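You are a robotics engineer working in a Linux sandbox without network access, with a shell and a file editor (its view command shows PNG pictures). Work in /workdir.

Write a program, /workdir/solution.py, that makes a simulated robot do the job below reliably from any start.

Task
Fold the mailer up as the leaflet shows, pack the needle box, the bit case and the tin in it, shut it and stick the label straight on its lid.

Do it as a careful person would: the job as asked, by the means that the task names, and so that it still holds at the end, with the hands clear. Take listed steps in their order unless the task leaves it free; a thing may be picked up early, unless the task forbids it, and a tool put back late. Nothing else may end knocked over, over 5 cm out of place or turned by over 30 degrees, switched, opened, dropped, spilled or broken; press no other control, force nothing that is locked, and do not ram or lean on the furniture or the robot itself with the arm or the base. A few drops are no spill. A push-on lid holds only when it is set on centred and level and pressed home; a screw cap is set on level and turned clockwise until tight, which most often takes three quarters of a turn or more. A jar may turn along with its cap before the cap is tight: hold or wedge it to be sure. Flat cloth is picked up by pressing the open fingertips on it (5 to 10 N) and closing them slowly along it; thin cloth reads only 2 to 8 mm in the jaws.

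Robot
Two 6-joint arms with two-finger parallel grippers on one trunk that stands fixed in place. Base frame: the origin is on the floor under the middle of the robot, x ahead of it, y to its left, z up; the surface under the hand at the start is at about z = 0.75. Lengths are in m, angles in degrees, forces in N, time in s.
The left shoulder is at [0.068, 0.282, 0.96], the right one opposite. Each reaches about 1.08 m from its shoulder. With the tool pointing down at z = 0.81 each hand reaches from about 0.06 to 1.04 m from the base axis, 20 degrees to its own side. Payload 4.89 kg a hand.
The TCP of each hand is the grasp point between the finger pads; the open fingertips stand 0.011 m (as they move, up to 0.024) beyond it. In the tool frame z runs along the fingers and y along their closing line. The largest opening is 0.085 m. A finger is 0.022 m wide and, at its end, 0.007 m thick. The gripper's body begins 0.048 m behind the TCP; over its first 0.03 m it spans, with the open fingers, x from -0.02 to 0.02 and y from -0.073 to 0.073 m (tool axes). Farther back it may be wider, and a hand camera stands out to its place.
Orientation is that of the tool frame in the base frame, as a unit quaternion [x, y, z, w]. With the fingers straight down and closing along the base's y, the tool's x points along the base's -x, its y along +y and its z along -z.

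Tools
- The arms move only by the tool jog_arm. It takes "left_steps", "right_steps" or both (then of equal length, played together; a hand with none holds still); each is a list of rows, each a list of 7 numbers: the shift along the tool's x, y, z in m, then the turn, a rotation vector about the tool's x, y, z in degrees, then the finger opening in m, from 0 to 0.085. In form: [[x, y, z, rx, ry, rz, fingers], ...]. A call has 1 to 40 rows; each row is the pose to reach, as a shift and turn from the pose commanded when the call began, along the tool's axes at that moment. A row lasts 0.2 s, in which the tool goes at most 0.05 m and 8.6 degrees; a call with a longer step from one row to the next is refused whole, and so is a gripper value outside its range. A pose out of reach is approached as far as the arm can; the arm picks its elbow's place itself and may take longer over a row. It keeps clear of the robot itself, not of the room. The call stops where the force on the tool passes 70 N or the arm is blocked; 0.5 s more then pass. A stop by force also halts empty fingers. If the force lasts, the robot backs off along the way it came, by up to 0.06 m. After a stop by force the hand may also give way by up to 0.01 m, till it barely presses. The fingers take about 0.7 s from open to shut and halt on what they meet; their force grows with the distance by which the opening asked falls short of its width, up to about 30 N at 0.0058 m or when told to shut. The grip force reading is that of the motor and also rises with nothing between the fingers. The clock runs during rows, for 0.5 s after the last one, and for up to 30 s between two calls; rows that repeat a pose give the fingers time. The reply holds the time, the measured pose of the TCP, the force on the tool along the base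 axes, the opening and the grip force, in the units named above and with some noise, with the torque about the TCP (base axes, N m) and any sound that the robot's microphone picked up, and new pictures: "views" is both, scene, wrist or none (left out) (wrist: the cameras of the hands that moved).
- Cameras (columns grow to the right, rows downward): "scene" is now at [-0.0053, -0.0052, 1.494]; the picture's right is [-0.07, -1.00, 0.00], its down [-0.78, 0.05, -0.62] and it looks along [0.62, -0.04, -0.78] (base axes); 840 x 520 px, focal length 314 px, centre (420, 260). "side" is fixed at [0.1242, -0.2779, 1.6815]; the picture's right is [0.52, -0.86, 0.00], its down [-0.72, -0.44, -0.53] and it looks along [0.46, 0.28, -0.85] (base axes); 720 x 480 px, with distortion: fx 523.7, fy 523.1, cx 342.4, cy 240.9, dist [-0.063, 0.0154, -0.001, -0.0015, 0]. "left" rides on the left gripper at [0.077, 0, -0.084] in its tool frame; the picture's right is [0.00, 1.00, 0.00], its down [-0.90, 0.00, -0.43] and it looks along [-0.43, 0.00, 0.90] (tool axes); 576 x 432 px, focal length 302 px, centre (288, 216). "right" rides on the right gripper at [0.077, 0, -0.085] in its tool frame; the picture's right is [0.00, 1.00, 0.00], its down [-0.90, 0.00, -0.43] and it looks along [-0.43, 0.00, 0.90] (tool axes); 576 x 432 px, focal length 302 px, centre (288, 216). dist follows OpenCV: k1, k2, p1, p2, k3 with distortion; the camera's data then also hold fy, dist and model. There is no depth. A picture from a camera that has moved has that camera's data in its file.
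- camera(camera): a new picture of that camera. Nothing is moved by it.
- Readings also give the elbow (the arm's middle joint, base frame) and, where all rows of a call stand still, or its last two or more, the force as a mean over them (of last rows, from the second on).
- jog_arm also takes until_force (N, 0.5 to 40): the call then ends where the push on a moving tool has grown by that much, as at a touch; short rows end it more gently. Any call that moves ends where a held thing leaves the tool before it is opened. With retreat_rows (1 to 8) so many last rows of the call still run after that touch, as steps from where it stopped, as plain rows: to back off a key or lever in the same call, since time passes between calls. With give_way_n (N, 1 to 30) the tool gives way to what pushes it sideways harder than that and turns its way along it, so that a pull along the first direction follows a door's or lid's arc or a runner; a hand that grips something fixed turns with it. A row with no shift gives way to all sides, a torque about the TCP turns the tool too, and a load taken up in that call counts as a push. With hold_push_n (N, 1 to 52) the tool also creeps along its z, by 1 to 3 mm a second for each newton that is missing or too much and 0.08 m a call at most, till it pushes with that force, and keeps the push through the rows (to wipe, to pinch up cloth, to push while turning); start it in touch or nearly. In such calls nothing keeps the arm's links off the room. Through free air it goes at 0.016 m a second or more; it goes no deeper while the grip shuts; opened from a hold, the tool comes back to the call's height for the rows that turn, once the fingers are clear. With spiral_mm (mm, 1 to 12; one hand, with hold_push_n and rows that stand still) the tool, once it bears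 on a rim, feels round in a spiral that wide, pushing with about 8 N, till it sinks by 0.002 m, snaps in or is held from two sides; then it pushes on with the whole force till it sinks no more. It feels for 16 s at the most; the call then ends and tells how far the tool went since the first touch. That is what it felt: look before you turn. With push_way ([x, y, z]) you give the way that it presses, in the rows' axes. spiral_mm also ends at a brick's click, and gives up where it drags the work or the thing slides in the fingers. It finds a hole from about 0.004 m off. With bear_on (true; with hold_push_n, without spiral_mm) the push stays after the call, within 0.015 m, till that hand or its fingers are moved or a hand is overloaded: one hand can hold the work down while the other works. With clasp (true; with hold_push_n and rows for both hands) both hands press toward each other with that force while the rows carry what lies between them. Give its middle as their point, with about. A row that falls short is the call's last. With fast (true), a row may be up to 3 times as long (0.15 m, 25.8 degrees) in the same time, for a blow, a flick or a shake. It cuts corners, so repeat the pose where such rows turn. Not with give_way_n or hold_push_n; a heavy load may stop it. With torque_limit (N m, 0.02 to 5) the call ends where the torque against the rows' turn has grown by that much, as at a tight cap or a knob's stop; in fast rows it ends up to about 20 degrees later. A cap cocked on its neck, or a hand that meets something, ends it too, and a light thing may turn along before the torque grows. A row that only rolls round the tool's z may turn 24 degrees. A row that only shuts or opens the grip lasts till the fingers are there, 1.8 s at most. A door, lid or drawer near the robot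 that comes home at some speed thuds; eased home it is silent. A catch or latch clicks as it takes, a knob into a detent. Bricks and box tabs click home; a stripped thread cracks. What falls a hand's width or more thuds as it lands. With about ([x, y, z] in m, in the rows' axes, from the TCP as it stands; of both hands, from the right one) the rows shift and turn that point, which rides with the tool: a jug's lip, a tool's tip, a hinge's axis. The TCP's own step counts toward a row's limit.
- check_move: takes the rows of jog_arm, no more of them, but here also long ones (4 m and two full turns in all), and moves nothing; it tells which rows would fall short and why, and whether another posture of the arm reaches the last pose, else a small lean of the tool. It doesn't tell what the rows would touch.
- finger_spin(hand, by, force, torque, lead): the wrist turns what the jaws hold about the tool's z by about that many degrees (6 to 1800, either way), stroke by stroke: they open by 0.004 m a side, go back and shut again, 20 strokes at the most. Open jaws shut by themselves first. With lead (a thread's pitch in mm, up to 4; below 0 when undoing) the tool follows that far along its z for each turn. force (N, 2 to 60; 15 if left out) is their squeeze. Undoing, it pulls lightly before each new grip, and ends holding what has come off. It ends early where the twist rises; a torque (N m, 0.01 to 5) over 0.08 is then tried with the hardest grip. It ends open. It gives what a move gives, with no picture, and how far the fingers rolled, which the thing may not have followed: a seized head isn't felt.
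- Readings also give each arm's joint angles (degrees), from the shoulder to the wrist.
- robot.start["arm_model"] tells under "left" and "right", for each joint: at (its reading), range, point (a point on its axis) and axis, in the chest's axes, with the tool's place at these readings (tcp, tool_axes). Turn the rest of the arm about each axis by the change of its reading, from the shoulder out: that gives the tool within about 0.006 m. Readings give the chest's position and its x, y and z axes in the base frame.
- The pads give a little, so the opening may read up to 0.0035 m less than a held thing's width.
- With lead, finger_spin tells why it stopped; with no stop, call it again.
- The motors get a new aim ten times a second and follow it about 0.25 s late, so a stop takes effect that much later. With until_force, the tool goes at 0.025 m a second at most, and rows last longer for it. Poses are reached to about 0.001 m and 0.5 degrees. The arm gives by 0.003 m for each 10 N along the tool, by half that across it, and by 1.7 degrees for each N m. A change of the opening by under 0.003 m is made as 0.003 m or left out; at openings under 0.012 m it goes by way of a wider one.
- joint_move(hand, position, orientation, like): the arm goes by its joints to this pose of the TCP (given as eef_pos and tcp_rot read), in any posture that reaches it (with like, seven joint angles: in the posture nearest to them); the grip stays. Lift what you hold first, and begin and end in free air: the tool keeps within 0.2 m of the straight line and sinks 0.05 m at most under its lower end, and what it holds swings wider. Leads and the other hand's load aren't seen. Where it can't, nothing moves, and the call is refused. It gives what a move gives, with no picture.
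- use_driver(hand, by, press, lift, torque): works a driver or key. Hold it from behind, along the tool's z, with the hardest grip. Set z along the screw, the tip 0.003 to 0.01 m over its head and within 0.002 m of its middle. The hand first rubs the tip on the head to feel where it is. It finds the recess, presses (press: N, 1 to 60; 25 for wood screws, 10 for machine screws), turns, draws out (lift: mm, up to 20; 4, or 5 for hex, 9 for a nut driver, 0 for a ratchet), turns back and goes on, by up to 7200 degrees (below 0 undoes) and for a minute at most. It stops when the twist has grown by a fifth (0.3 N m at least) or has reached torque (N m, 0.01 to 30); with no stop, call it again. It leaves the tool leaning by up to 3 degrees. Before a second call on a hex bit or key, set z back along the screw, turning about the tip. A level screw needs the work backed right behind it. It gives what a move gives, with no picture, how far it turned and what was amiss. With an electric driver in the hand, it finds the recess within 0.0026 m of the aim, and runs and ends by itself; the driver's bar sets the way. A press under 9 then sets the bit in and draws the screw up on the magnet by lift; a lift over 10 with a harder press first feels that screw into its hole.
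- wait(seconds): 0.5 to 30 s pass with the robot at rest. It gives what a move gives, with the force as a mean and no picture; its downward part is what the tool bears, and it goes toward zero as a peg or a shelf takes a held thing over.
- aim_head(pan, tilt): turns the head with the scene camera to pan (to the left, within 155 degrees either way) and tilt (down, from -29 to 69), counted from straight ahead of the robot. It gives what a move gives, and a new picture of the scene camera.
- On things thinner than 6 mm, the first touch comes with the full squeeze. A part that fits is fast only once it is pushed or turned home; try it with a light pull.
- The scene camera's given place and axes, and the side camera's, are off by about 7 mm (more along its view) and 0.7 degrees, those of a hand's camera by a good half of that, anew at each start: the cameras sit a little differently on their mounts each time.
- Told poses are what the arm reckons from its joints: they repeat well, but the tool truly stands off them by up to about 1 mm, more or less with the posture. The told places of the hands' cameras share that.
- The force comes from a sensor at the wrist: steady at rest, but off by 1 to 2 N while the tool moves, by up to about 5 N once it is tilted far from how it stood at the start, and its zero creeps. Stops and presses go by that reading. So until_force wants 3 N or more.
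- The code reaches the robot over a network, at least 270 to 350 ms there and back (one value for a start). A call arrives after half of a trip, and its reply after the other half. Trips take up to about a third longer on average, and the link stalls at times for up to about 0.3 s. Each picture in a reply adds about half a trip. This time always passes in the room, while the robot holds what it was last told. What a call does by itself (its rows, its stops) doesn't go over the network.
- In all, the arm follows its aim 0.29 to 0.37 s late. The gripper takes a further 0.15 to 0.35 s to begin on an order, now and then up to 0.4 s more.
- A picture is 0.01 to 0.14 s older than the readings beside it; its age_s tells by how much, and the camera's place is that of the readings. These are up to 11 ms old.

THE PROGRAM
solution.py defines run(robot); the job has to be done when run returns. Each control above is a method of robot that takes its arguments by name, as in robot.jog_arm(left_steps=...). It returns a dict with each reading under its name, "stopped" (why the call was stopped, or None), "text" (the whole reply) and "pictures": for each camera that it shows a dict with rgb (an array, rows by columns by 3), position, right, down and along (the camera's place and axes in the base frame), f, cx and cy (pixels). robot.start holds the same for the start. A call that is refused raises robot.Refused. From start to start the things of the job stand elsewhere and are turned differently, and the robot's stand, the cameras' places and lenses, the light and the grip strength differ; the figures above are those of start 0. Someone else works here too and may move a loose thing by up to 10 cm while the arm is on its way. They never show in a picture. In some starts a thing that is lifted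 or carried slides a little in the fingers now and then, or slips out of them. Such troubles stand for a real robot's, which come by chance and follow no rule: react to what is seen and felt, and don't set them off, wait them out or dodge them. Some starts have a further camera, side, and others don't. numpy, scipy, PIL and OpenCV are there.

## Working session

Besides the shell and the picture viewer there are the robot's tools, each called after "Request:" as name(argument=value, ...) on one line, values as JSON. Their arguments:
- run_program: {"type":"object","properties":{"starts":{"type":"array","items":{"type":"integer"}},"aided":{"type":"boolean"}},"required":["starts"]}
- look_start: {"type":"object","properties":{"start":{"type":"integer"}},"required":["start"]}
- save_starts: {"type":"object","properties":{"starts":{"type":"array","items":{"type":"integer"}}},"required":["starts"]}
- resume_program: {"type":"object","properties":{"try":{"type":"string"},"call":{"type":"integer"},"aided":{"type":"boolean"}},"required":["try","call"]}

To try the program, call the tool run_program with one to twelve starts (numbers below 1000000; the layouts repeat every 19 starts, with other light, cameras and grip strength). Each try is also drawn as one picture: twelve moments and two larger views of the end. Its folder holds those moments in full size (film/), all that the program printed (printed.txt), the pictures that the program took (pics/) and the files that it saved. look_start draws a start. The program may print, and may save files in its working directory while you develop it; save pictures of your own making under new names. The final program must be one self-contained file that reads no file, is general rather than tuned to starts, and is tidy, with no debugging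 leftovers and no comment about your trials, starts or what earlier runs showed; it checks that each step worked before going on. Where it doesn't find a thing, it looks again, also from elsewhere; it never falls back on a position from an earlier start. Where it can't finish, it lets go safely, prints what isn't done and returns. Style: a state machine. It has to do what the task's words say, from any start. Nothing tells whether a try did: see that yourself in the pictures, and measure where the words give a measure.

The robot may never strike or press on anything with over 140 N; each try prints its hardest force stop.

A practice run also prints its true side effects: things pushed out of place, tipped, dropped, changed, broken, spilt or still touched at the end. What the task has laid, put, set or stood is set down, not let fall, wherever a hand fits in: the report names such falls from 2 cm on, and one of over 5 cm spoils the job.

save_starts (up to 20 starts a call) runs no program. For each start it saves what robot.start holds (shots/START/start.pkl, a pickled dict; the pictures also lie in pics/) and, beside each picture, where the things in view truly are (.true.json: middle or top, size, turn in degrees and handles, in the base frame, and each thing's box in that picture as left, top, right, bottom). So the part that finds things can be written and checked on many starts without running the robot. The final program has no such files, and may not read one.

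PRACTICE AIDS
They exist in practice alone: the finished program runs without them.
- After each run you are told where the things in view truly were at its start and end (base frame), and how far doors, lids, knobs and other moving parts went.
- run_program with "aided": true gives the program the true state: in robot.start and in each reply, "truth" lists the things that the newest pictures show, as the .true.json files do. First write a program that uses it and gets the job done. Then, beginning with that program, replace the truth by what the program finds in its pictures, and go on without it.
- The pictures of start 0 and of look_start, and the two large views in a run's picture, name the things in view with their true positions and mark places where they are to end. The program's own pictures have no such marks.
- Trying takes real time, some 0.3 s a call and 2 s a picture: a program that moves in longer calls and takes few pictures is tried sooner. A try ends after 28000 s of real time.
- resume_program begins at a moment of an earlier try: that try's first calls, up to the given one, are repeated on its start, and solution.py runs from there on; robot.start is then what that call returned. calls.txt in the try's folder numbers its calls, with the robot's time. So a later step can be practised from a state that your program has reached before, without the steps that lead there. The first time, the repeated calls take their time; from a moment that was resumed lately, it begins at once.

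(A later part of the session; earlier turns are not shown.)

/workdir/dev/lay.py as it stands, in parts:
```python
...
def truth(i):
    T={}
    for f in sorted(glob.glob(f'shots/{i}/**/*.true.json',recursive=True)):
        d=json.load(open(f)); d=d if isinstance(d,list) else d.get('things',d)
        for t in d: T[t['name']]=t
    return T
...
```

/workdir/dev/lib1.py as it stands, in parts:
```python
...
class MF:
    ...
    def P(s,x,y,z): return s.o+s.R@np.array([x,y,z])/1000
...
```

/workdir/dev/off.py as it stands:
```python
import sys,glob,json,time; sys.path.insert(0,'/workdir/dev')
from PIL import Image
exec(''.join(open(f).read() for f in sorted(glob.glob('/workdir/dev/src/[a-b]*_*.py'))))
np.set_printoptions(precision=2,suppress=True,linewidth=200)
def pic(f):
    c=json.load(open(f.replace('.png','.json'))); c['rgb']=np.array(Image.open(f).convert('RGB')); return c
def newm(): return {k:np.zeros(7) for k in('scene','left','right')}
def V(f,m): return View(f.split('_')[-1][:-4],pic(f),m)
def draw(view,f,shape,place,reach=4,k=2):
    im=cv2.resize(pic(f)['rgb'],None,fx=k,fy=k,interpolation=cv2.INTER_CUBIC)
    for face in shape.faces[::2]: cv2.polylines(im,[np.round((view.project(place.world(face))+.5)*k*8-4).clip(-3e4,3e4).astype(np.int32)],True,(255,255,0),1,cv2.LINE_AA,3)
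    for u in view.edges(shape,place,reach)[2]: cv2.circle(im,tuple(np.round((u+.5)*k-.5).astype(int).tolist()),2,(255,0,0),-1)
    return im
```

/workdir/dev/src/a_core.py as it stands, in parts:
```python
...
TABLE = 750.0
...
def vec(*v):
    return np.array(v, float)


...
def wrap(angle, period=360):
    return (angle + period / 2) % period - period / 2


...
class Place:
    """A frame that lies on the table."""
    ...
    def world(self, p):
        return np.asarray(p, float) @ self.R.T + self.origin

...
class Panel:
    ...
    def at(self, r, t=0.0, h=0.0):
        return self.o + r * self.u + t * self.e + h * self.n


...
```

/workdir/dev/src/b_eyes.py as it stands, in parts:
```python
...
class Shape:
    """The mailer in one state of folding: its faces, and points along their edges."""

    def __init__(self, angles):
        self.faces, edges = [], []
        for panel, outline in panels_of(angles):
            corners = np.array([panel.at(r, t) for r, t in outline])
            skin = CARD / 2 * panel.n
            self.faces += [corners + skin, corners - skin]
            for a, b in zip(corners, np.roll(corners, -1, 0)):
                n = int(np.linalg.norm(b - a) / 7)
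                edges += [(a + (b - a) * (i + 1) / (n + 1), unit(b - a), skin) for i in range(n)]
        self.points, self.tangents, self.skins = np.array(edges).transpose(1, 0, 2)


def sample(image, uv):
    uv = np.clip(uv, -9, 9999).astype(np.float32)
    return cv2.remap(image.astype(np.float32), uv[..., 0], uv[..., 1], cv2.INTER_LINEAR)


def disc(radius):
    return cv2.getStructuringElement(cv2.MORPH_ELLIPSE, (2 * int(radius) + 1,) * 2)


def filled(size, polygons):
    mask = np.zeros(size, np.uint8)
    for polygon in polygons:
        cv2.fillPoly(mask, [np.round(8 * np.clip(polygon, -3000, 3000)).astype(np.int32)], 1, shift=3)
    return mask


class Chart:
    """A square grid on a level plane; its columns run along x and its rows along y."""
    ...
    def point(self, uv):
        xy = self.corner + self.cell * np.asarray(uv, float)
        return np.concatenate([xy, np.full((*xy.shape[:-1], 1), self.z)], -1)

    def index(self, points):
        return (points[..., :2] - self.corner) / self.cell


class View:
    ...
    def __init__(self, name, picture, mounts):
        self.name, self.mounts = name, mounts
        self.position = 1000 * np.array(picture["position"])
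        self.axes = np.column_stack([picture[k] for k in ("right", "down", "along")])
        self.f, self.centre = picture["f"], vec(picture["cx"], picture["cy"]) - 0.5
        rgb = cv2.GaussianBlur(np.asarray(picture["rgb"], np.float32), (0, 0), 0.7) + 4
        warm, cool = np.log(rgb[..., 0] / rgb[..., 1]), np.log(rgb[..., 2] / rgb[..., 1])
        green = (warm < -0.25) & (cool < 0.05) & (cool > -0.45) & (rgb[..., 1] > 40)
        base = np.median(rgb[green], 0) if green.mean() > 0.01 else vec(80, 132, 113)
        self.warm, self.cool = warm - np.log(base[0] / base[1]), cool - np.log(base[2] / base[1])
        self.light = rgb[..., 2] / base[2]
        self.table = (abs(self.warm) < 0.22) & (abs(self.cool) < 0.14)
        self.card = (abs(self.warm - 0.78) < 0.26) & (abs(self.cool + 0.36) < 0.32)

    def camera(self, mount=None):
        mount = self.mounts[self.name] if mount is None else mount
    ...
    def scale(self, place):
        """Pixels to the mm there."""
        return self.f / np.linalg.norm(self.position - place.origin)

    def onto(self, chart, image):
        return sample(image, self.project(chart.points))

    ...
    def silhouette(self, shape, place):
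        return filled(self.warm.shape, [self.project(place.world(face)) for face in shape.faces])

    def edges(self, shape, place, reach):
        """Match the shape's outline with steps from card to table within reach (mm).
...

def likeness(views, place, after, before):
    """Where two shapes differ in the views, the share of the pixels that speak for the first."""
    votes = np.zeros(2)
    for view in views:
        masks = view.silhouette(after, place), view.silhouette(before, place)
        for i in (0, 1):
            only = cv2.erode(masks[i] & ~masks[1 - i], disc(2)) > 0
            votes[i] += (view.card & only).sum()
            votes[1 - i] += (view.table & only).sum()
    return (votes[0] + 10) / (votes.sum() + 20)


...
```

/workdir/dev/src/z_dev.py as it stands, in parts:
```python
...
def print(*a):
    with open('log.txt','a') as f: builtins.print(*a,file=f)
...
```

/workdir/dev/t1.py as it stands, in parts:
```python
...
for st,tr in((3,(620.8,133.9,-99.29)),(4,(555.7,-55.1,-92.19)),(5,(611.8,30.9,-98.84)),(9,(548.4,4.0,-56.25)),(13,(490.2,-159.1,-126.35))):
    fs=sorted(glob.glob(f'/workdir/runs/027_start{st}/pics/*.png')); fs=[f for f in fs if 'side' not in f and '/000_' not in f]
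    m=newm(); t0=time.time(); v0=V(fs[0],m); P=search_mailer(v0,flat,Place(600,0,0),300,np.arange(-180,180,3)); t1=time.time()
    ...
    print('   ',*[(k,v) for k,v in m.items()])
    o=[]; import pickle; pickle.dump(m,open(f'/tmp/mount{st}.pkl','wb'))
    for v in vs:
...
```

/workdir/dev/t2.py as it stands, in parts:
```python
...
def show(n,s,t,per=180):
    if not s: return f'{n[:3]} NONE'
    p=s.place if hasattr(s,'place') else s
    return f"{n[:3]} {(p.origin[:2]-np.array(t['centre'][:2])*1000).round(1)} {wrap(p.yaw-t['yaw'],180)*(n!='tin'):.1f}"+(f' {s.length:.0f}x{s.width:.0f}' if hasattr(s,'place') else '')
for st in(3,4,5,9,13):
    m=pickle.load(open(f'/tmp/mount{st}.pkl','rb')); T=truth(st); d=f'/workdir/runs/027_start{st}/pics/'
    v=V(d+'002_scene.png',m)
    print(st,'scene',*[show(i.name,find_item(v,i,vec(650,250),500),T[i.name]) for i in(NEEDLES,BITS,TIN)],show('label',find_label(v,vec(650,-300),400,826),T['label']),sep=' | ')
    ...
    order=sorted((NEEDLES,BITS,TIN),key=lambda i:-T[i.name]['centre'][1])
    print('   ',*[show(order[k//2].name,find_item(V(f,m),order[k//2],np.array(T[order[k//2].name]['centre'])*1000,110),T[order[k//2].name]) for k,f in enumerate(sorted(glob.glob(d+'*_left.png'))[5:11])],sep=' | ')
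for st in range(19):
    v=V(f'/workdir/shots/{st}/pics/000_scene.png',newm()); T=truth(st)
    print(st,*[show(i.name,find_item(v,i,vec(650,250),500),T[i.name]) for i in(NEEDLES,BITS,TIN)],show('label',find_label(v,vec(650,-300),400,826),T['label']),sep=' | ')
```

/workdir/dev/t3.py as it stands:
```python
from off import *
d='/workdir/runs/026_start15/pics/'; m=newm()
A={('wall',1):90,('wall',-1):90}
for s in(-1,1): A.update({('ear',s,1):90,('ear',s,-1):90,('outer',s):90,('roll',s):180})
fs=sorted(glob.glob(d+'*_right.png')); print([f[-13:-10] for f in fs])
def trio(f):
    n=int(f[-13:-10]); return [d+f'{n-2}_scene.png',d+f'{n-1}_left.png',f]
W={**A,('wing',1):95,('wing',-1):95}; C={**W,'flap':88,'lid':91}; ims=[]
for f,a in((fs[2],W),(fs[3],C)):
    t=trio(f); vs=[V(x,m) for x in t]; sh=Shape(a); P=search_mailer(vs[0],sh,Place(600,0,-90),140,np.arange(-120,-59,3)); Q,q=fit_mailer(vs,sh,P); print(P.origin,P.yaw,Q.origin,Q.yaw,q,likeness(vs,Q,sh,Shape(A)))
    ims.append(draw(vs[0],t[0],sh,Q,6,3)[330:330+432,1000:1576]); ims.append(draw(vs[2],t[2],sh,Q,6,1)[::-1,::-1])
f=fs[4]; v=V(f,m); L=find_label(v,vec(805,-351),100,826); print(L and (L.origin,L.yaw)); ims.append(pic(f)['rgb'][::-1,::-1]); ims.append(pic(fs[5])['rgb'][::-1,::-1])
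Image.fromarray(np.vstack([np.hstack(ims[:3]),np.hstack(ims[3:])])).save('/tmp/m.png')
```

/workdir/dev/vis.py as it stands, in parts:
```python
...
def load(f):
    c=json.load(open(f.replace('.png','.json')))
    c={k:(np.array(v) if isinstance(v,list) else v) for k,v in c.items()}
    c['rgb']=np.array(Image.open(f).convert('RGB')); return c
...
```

View /tmp/m.png

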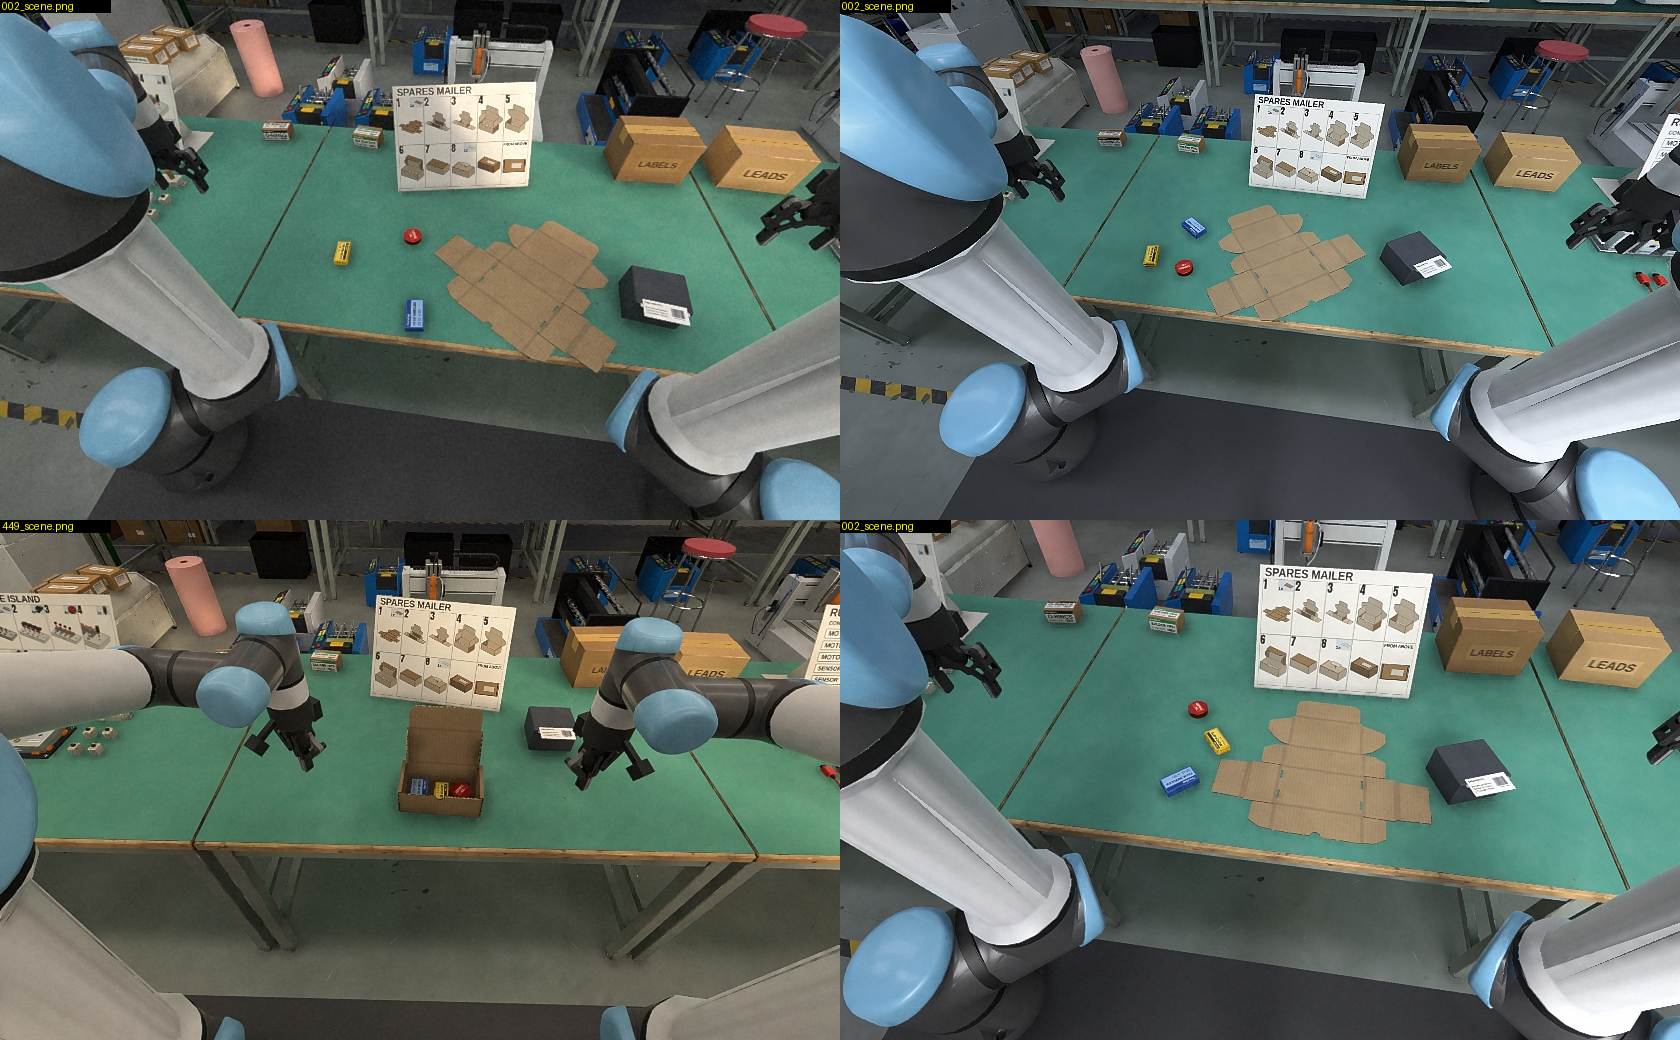

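```bash
cd /workdir && cat > dev/t4.py <<'E'
from off import *
d='/workdir/runs/026_start15/pics/'; m=newm()
ims=[]
for f in (d+'449_scene.png',d+'450_left.png',d+'451_right.png'):
    v=V(f,m); rgb=pic(f)['rgb']
    c=rgb//3; c[v.card]=(255,160,0); c[v.table]=(0,160,0)
    if 'scene' in f:
        rgb=cv2.resize(rgb[130:346,300:588],None,fx=2,fy=2); c=cv2.resize(c[130:346,300:588],None,fx=2,fy=2)
        for y in (195,215,230,250,285): print(y,v.warm[y,440],v.cool[y,440],v.light[y,440])
    ims.append(np.vstack([rgb,c]))
Image.fromarray(np.hstack(ims)).save('/tmp/m.png')
E
python3 dev/t4.py
```

```text
195 0.68819034 -0.16120309 0.57278895
215 0.6865223 -0.12983331 0.5856399
230 0.6817103 -0.18146372 0.5279137
250 0.69374776 -0.18893638 0.47050768
285 0.6934437 -0.2227526 0.43682128
```

View /tmp/m.png

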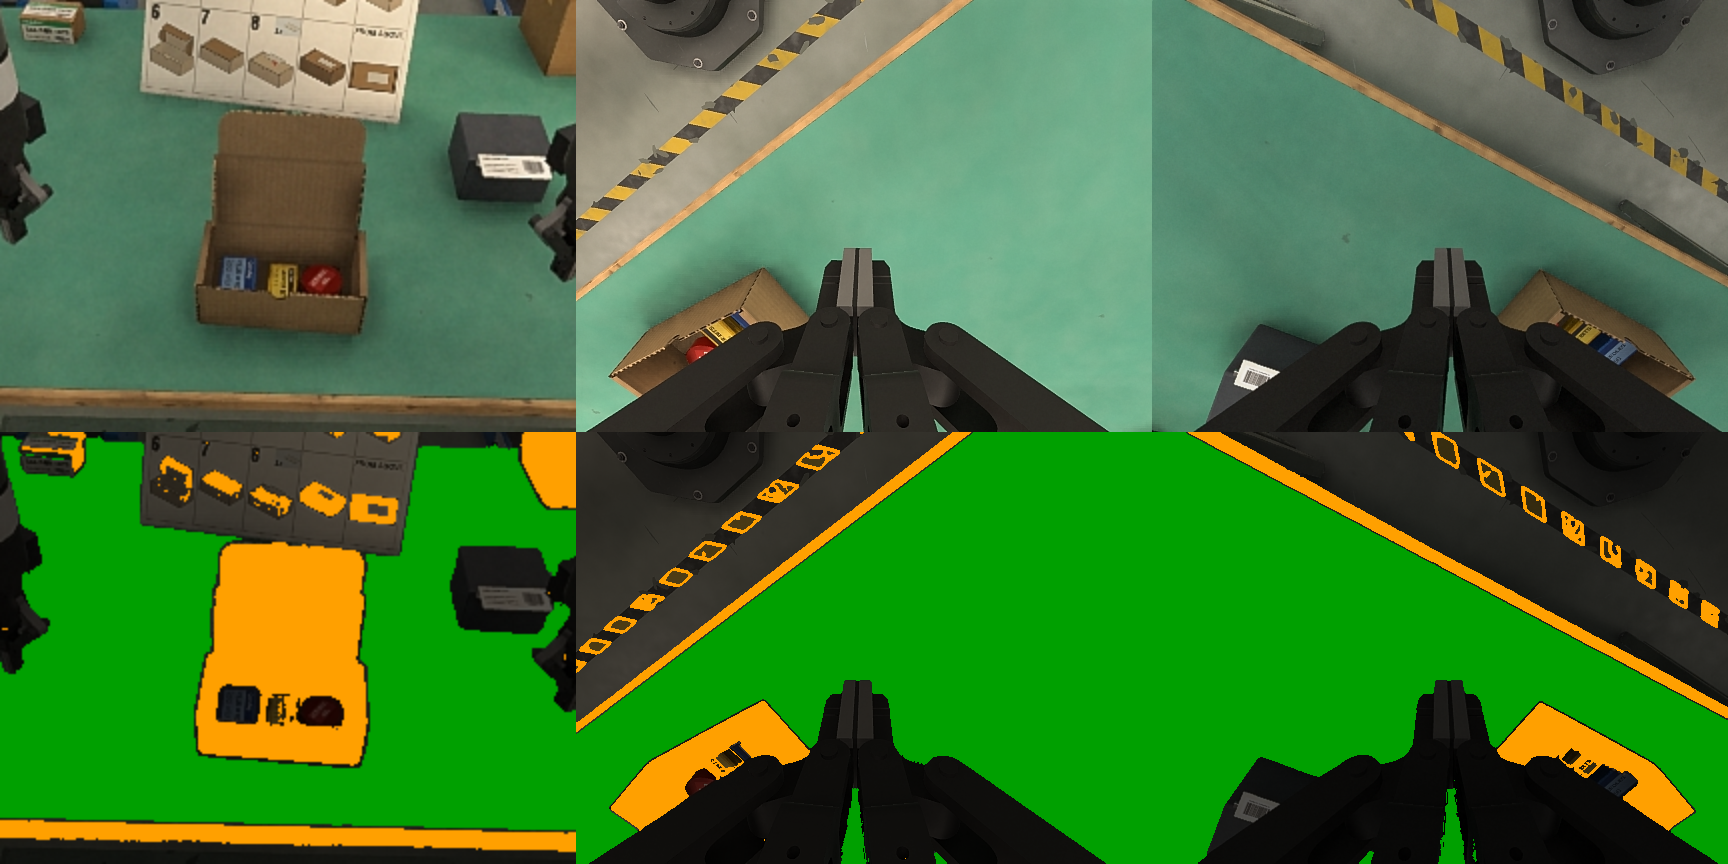

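```bash
cd /workdir && ls runs/026_start15/pics/*_right.png && sed -i 's/for f,a in((fs\[2\],W),(fs\[3\],C))/for f,a in((fs[1],W),(fs[2],C))/; s/f=fs\[4\]; v=V/f=fs[3]; v=V/; s/pic(fs\[5\])/pic(fs[4])/' dev/t3.py && sed -i 's/\[330:330+432,1000:1576\]/[500:500+432,1000:1576]/' dev/t3.py && python3 dev/t3.py
```

```text
runs/026_start15/pics/419_right.png
runs/026_start15/pics/451_right.png
runs/026_start15/pics/494_right.png
runs/026_start15/pics/498_right.png
runs/026_start15/pics/502_right.png
runs/026_start15/pics/507_right.png
runs/026_start15/pics/511_right.png
runs/026_start15/pics/515_right.png
runs/026_start15/pics/519_right.png
runs/026_start15/pics/523_right.png
runs/026_start15/pics/527_right.png
runs/026_start15/pics/532_right.png
runs/026_start15/pics/537_right.png
runs/026_start15/pics/541_right.png
runs/026_start15/pics/545_right.png
runs/026_start15/pics/549_right.png
runs/026_start15/pics/553_right.png
runs/026_start15/pics/561_right.png
runs/026_start15/pics/567_right.png
runs/026_start15/pics/573_right.png
runs/026_start15/pics/579_right.png
['419', '451', '494', '498', '502', '507', '511', '515', '519', '523', '527', '532', '537', '541', '545', '549', '553', '561', '567', '573', '579']
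[650. -50. 750.] -96 [645.79 -38.9  750.  ] -94.69123166921969 0.7546109479644223 0.99
[650. -50. 750.] -93 [646.53 -38.47 750.  ] -94.09327108698868 0.6778611566394923 0.999061473486626
(array([ 945.95, -268.14,  826.  ]), -122.61924743652344)
```

View /tmp/m.png

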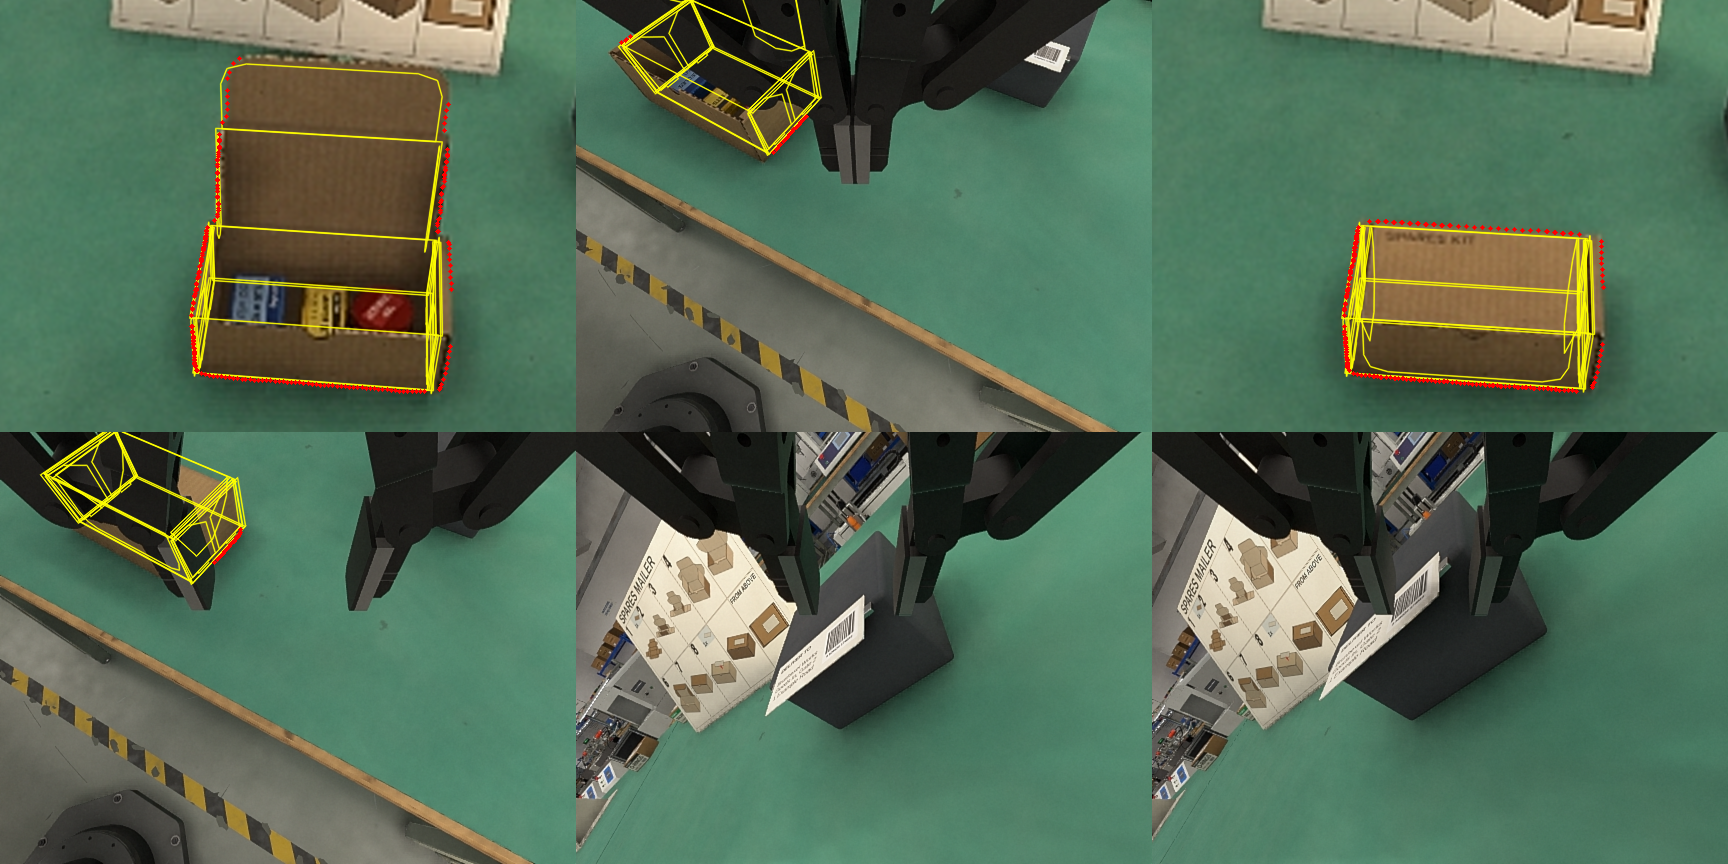

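```bash
cd /workdir && cp -r dev/src backup/src_028
python3 - <<'E'
import re
p='dev/src/b_eyes.py'; s=open(p).read()
s=s.replace('''    """The mailer in one state of folding: its faces, and points along their edges."""
''','''    """The mailer in one state of folding: its faces, and points along their edges.

    Panels that hang on a crease of unknown angle are left out.
    """
''')
s=s.replace('''            corners = np.array([panel.at(r, t) for r, t in outline])
            skin''','''            corners = np.array([panel.at(r, t) for r, t in outline])
            if np.isnan(corners).any():
                continue
            skin''')
s=s.replace('''        self.light = rgb[..., 2] / base[2]
''','')
s=s.replace('''        self.card = (abs(self.warm - 0.78) < 0.26) & (abs(self.cool + 0.36) < 0.32)
''','''        self.card = (abs(self.warm - 0.78) < 0.26) & (abs(self.cool + 0.36) < 0.32)
        self.white = (rgb[..., 2] > 1.3 * base[2]) & (abs(self.warm - 0.48) < 0.16) & (abs(self.cool - 0.12) < 0.16)
''')
a=s.index('def likeness'); 
s=s[:a]+'''def gauge(views, place, angles, crease, candidates):
    """Which of these angles of a crease fits the mailer's silhouette in the views best."""
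    evidence = [(1.0 * view.card - view.table - view.white) / view.scale(place) ** 2 for view in views]

    def score(angle):
        shape = Shape({**angles, crease: angle})
        return sum(image[view.silhouette(shape, place) > 0].sum() for view, image in zip(views, evidence))

    return max(candidates, key=score)


Item = namedtuple("Item", "name length width height colour")
NEEDLES = Item("needle box", 78, 44, 18, lambda view: (view.cool > 0.3) & (view.warm < 0.45))
BITS = Item("bit case", 72, 36, 17, lambda view: (view.cool < -0.6) & (abs(view.warm - 0.75) < 0.35))
TIN = Item("tin", 51, 51, 17, lambda view: (view.warm > 1.1) & (view.cool > -0.35))
LABEL = Item("label", 90, 44, 0, lambda view: view.white)


def find(view, item, centre, span, floor=TABLE):
    """The patch of the item's colour and size within span of centre, or None; its x runs along its length."""
    chart = Chart(centre, span + 50, 2 if view.name == "scene" else 0.8, floor + 0.7 * item.height)
    mask = (view.onto(chart, item.colour(view)) > 0.5).astype(np.uint8)
    mask = cv2.morphologyEx(mask, cv2.MORPH_CLOSE, disc(6 / chart.cell))
    mask = cv2.morphologyEx(ndimage.binary_fill_holes(mask).astype(np.uint8), cv2.MORPH_OPEN, disc(5 / chart.cell))
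    least, best, swell = 12 + item.height, None, 0.2 * item.height - chart.cell
    for contour in cv2.findContours(mask, cv2.RETR_EXTERNAL, cv2.CHAIN_APPROX_NONE)[0]:
        middle, (a, b), yaw = cv2.minAreaRect(contour)
        misfit = np.linalg.norm(vec(max(a, b), min(a, b)) * chart.cell - swell - (item.length, item.width))
        if misfit < least and 0 < contour.min() and contour.max() < chart.size[0] - 1:
            least, best = misfit, Place(*chart.point(middle)[:2], wrap(yaw + 90 * (b > a), 180), floor)
    return best


class Bench:
    """The bench from above: where its front edge is, and how much room there is round the flat blank."""

    def __init__(self, view, blank):
        self.chart = chart = Chart(vec(700, 100), 750, 5)
        x, y, flat = chart.points[..., 0], chart.points[..., 1], Shape({})
        own = cv2.dilate(filled(chart.size, [chart.index(blank.world(face)) for face in flat.faces]), disc(2))
        green = view.onto(chart, view.table) > 0.5
        self.edge = x[0, np.argmax(green[abs(y[:, 0] - 100) < 400].mean(0) > 0.25)]
        taken = cv2.morphologyEx((~green & (own == 0)).astype(np.uint8), cv2.MORPH_OPEN, np.ones((4, 4))) > 0
        self.gaps = ndimage.distance_transform_edt(~taken | (x < self.edge + 15)) * chart.cell
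        self.outline = flat.points

    def room(self, points):
        """The least distance from these points to anything that stands on the bench."""
        return float(sample(self.gaps, self.chart.index(np.reshape(points, (1, -1, 3)))).min())

    def footing(self, point):
        """The room round a point, with the bench's edge counted in."""
        return min(self.room(point), 2 * (point[0] - self.edge))

    def route(self, start, goal):
        """Places along the way that keeps the blank clearest of other things."""
        def leg(a, b):
            ends = [vec(*place.origin[:2], goal.yaw + wrap(place.yaw - goal.yaw)) for place in (a, b)]
            count = 1 + int(np.linalg.norm((ends[1] - ends[0]) * (1, 1, 4)) / 12)
            return [Place(*between) for between in np.linspace(*ends, count + 1)[1:]]

        def cost(way):
            return len(way) + sum(max(0, 45 - self.room(place.world(self.outline))) ** 2 for place in way) / 10

        x, y = start.origin[:2]
        stops = [Place(max(x + dx, min(x, goal.origin[0]) - 20), y + dy, yaw)
                 for dx in (-50, -20, 0, 30) for dy in (0, 40, 80, 130, 200) for yaw in (start.yaw, goal.yaw)]
        return min((leg(start, stop) + leg(stop, goal) for stop in stops), key=cost)
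'''
open(p,'w').write(s)
E
cat > dev/t5.py <<'E'
from off import *
import pickle
from lay import truth
def show(n,p,t):
    if not p: return f'{n[:3]} NONE'
    return f"{n[:3]} {(p.origin[:2]-np.array(t['centre'][:2])*1000).round(1)} {wrap(p.yaw-t['yaw'],180)*(n!='tin'):.1f}"
ims=[]
for st in(3,4,5,9,13):
    m=pickle.load(open(f'/tmp/mount{st}.pkl','rb')); T=truth(st); d=f'/workdir/runs/027_start{st}/pics/'
    v=V(d+'002_scene.png',m)
    print(st,'scene',*[show(i.name,find(v,i,vec(600,300),350),T[i.name]) for i in(NEEDLES,BITS,TIN)],show('label',find(v,LABEL,vec(650,-350),300,826),T['label']),sep=' | ')
    f=sorted(glob.glob(d+'*_right.png'))[5]; print('   ',show('label',find(V(f,m),LABEL,np.array(T['label']['centre'])*1000,60,826),T['label']))
    order=sorted((NEEDLES,BITS,TIN),key=lambda i:-T[i.name]['centre'][1])
    print('   ',*[show(order[k//2].name,find(V(f,m),order[k//2],np.array(T[order[k//2].name]['centre'])*1000,110),T[order[k//2].name]) for k,f in enumerate(sorted(glob.glob(d+'*_left.png'))[5:11])],sep=' | ')
    t=T['mailer']; B=Place(t['centre'][0]*1000,t['centre'][1]*1000,t['yaw']); b=Bench(v,B); t0=time.time()
    G=Place(np.clip(b.edge+135,470,660),120,-90); way=b.route(B,G); print('   edge',b.edge,len(way),time.time()-t0)
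    im=cv2.cvtColor(np.clip(b.gaps*3,0,255).astype(np.uint8),cv2.COLOR_GRAY2RGB)
    for P,c in((B,(255,0,0)),(way[len(way)//2],(0,0,255)),(G,(0,160,0))):
        for u in b.chart.index(P.world(b.outline)): im[int(u[1]),int(u[0])]=c
    ims.append(cv2.resize(im.transpose(1,0,2)[::-1,::-1],None,fx=1.7,fy=1.7))
ims.append(ims[0]*0); Image.fromarray(np.vstack([np.hstack(ims[:3]),np.hstack(ims[3:])])).save('/tmp/m.png')
for st in range(19):
    v=V(f'/workdir/shots/{st}/pics/000_scene.png',newm()); T=truth(st)
    print(st,*[show(i.name,find(v,i,vec(600,300),350),T[i.name]) for i in(NEEDLES,BITS,TIN)],show('label',find(v,LABEL,vec(650,-350),300,826),T['label']),np.round(T['label']['centre'][:2],2),round(T['label']['yaw']),sep=' | ')
E
python3 dev/t5.py
```

```text
3 | scene | nee [-4.5 -4.5] 0.0 | bit [-9.4 -4.4] 4.7 | tin [-5.4 -2.2] -0.0 | lab [-1.  -0.4] -0.6
    lab [-1.   0.4] -0.2
    | nee [ 0.2 -1.8] 0.0 | nee [-0.4 -1.2] 0.0 | tin [ 0.8 -1.2] -0.0 | tin [ 2.2 -1. ] -0.0 | bit [-0.8 -2. ] 0.3 | bit [-0.8 -0.8] 0.1
   edge 490.0 5 0.04271984100341797
4 | scene | nee [-2.1 -1.7] -0.2 | bit [-4.7 -1.9] 0.7 | tin [-2. -1.] -0.0 | lab [-3.4 -0.1] 0.5
    lab [-2.1  0.2] -0.2
    | tin [0.6 0.6] 0.0 | tin [2.  0.4] -0.0 | nee [ 0.4 -0.2] -0.1 | nee [-0.1 -0.3] 0.6 | bit [0.1 1. ] 0.1 | bit [0.1 0.5] -0.0
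   edge 390.0 15 0.039997100830078125
5 | scene | nee [-5.2 -1.7] -0.2 | bit [-4.2 -5.1] 0.1 | tin [-1.  0.] 0.0 | lab [0.8 0.4] -0.5
    lab [ 0.1 -0.2] 0.1
    | bit [-0.4 -0.7] -0.3 | bit [-0.6 -0.7] 0.1 | nee [-0.6  0.1] -0.2 | nee [-0.5 -0.2] -0.2 | tin [ 0.6 -1. ] 0.0 | tin [ 1.4 -1. ] 0.0
   edge 440.0 10 0.03730463981628418
9 | scene | nee [-1.  -0.8] -0.7 | bit [-2.6 -2.1] -0.5 | tin [0.9 0.5] 0.0 | lab [-2.7  0.7] -0.9
    lab [-1.3  0.9] -0.0
    | bit [ 0.1 -0. ] -0.1 | bit [-52.1  -3.3] 1.3 | nee [1.5 1.7] -0.7 | nee [0.9 1.2] -1.1 | tin [1.2 0.4] 0.0 | tin [2.8 0. ] -0.0
   edge 395.0 22 0.049297332763671875
13 | scene | nee [-1.1 -0.2] -0.4 | bit [-5.5 -3.2] -1.9 | tin [ 0.5 -1.1] -0.0 | lab [-2.2  0.7] 0.1
    lab [-1.6  1.1] 0.1
    | bit [ 0.5 -0.6] -0.3 | bit [ 0.2 -0.5] -0.6 | tin [ 1.6 -1.2] 0.0 | tin [ 2.6 -1. ] 0.0 | nee [ 0.5 -1.3] 0.1 | nee [ 0.7 -0.9] -0.1
   edge 345.0 34 0.06807374954223633
0 | nee [-18.4   6.6] -0.5 | bit [-15.9   2.3] -2.9 | tin [-13.4   6.8] -0.0 | lab [-12.5  11.8] 0.5 | [ 0.5  -0.42] | -123
1 | nee [-9.3  0.9] 0.3 | bit [-11.8   2.4] 5.4 | tin [-4.  6.] 0.0 | lab [3.8 5.6] -1.6 | [ 0.53 -0.23] | -115
2 | nee [ 1.3 -8. ] -0.5 | bit [ 3.5 -6.5] -1.0 | tin [11. -3.] -0.0 | lab [-12.4   1.1] -1.8 | [ 0.77 -0.28] | -59
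3 | nee [-23.7 -23.8] 1.5 | bit [-33.8 -16.4] 2.9 | tin [-32.1 -19.7] -0.0 | lab [-24.3   7.3] -0.2 | [ 0.72 -0.27] | -68
4 | nee [0.1 6.3] -0.2 | bit [-1.   7.2] 0.7 | tin [1.4 8.2] -0.0 | lab [1.1 9.3] 0.4 | [ 0.56 -0.39] | -69
5 | nee [-18.6  -3.6] -0.2 | bit [-13.9  -5.7] -2.4 | tin [-11.  -1.] 0.0 | lab [-16.3   0.6] -1.0 | [ 0.51 -0.31] | -120
6 | nee [ 1.8 11.9] 0.0 | bit [-1.1  6.4] -7.7 | tin [ 5. 13.] 0.0 | lab [-4.  20.2] -1.5 | [ 0.73 -0.33] | -80
7 | nee [ -4.6 -12.6] -0.0 | bit [ -4.3 -11.2] 2.6 | tin [ 0.2 -9.4] 0.0 | lab [ 0.3 -7.4] -1.2 | [ 0.7  -0.46] | -84
8 | nee [-26.  -25.4] -3.2 | bit [ -8.2 -17.6] 6.6 | tin [ -3. -20.] -0.0 | lab [ -7.  -17.2] -0.6 | [ 0.73 -0.36] | -118
9 | nee [-21.2  -4.7] 0.4 | bit [-23.3  -7.8] -2.9 | tin [-16.4  -3.2] 0.0 | lab [-8.2 -0.3] -0.0 | [ 0.56 -0.37] | -59
10 | nee [ -3.4 -14.6] -1.0 | bit [ -9.8 -15.1] 3.1 | tin [ -7. -18.] 0.0 | lab [-13.7  -2.2] -0.3 | [ 0.55 -0.33] | -100
11 | nee [-5.7  7.2] -0.2 | bit [-7.9  4.9] -1.1 | tin [-5.5  5.5] 0.0 | lab [-10.9   9.6] -0.2 | [ 0.51 -0.38] | -123
12 | nee [-4.5 -1.5] 1.0 | bit [-6.6 -6.6] -2.8 | tin [-2.5 -3.5] -0.0 | lab [-8. -6.] 1.0 | [ 0.63 -0.27] | -91
13 | nee [-2.5 -7.2] 1.7 | bit [ -9.1 -10.7] -0.3 | tin [-5. -6.] -0.0 | lab [ 2.1 -2.5] 0.9 | [ 0.44 -0.46] | -98
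14 | nee [0.3 6.3] -0.3 | bit [-3.9  4.9] 0.2 | tin [2. 7.] 0.0 | lab [-1.9  6.4] -0.1 | [ 0.67 -0.42] | -75
15 | nee [15.6 -3.2] -0.6 | bit [13.3 -5.6] 2.6 | tin [18. -4.] 0.0 | lab [ 9.4 -9.2] -1.3 | [ 0.8  -0.35] | -92
16 | nee [-3.4 -2.2] 3.6 | bit [-9.7 -1.8] 1.0 | tin [-5.6 -2.8] -0.0 | lab [4.5 4.4] 4.7 | [ 0.65 -0.32] | -89
17 | nee [-30.  -16.4] 0.1 | bit [-25.6 -18.8] 1.6 | tin [-19.5 -12.5] 0.0 | lab [-17.6  -3.9] 1.5 | [ 0.59 -0.17] | -122
18 | nee [12. 10.] 3.0 | bit [ 4.9 11. ] 9.8 | tin [15.6 12.2] 0.0 | lab [11.2 14. ] 0.1 | [ 0.5  -0.32] | -118
```

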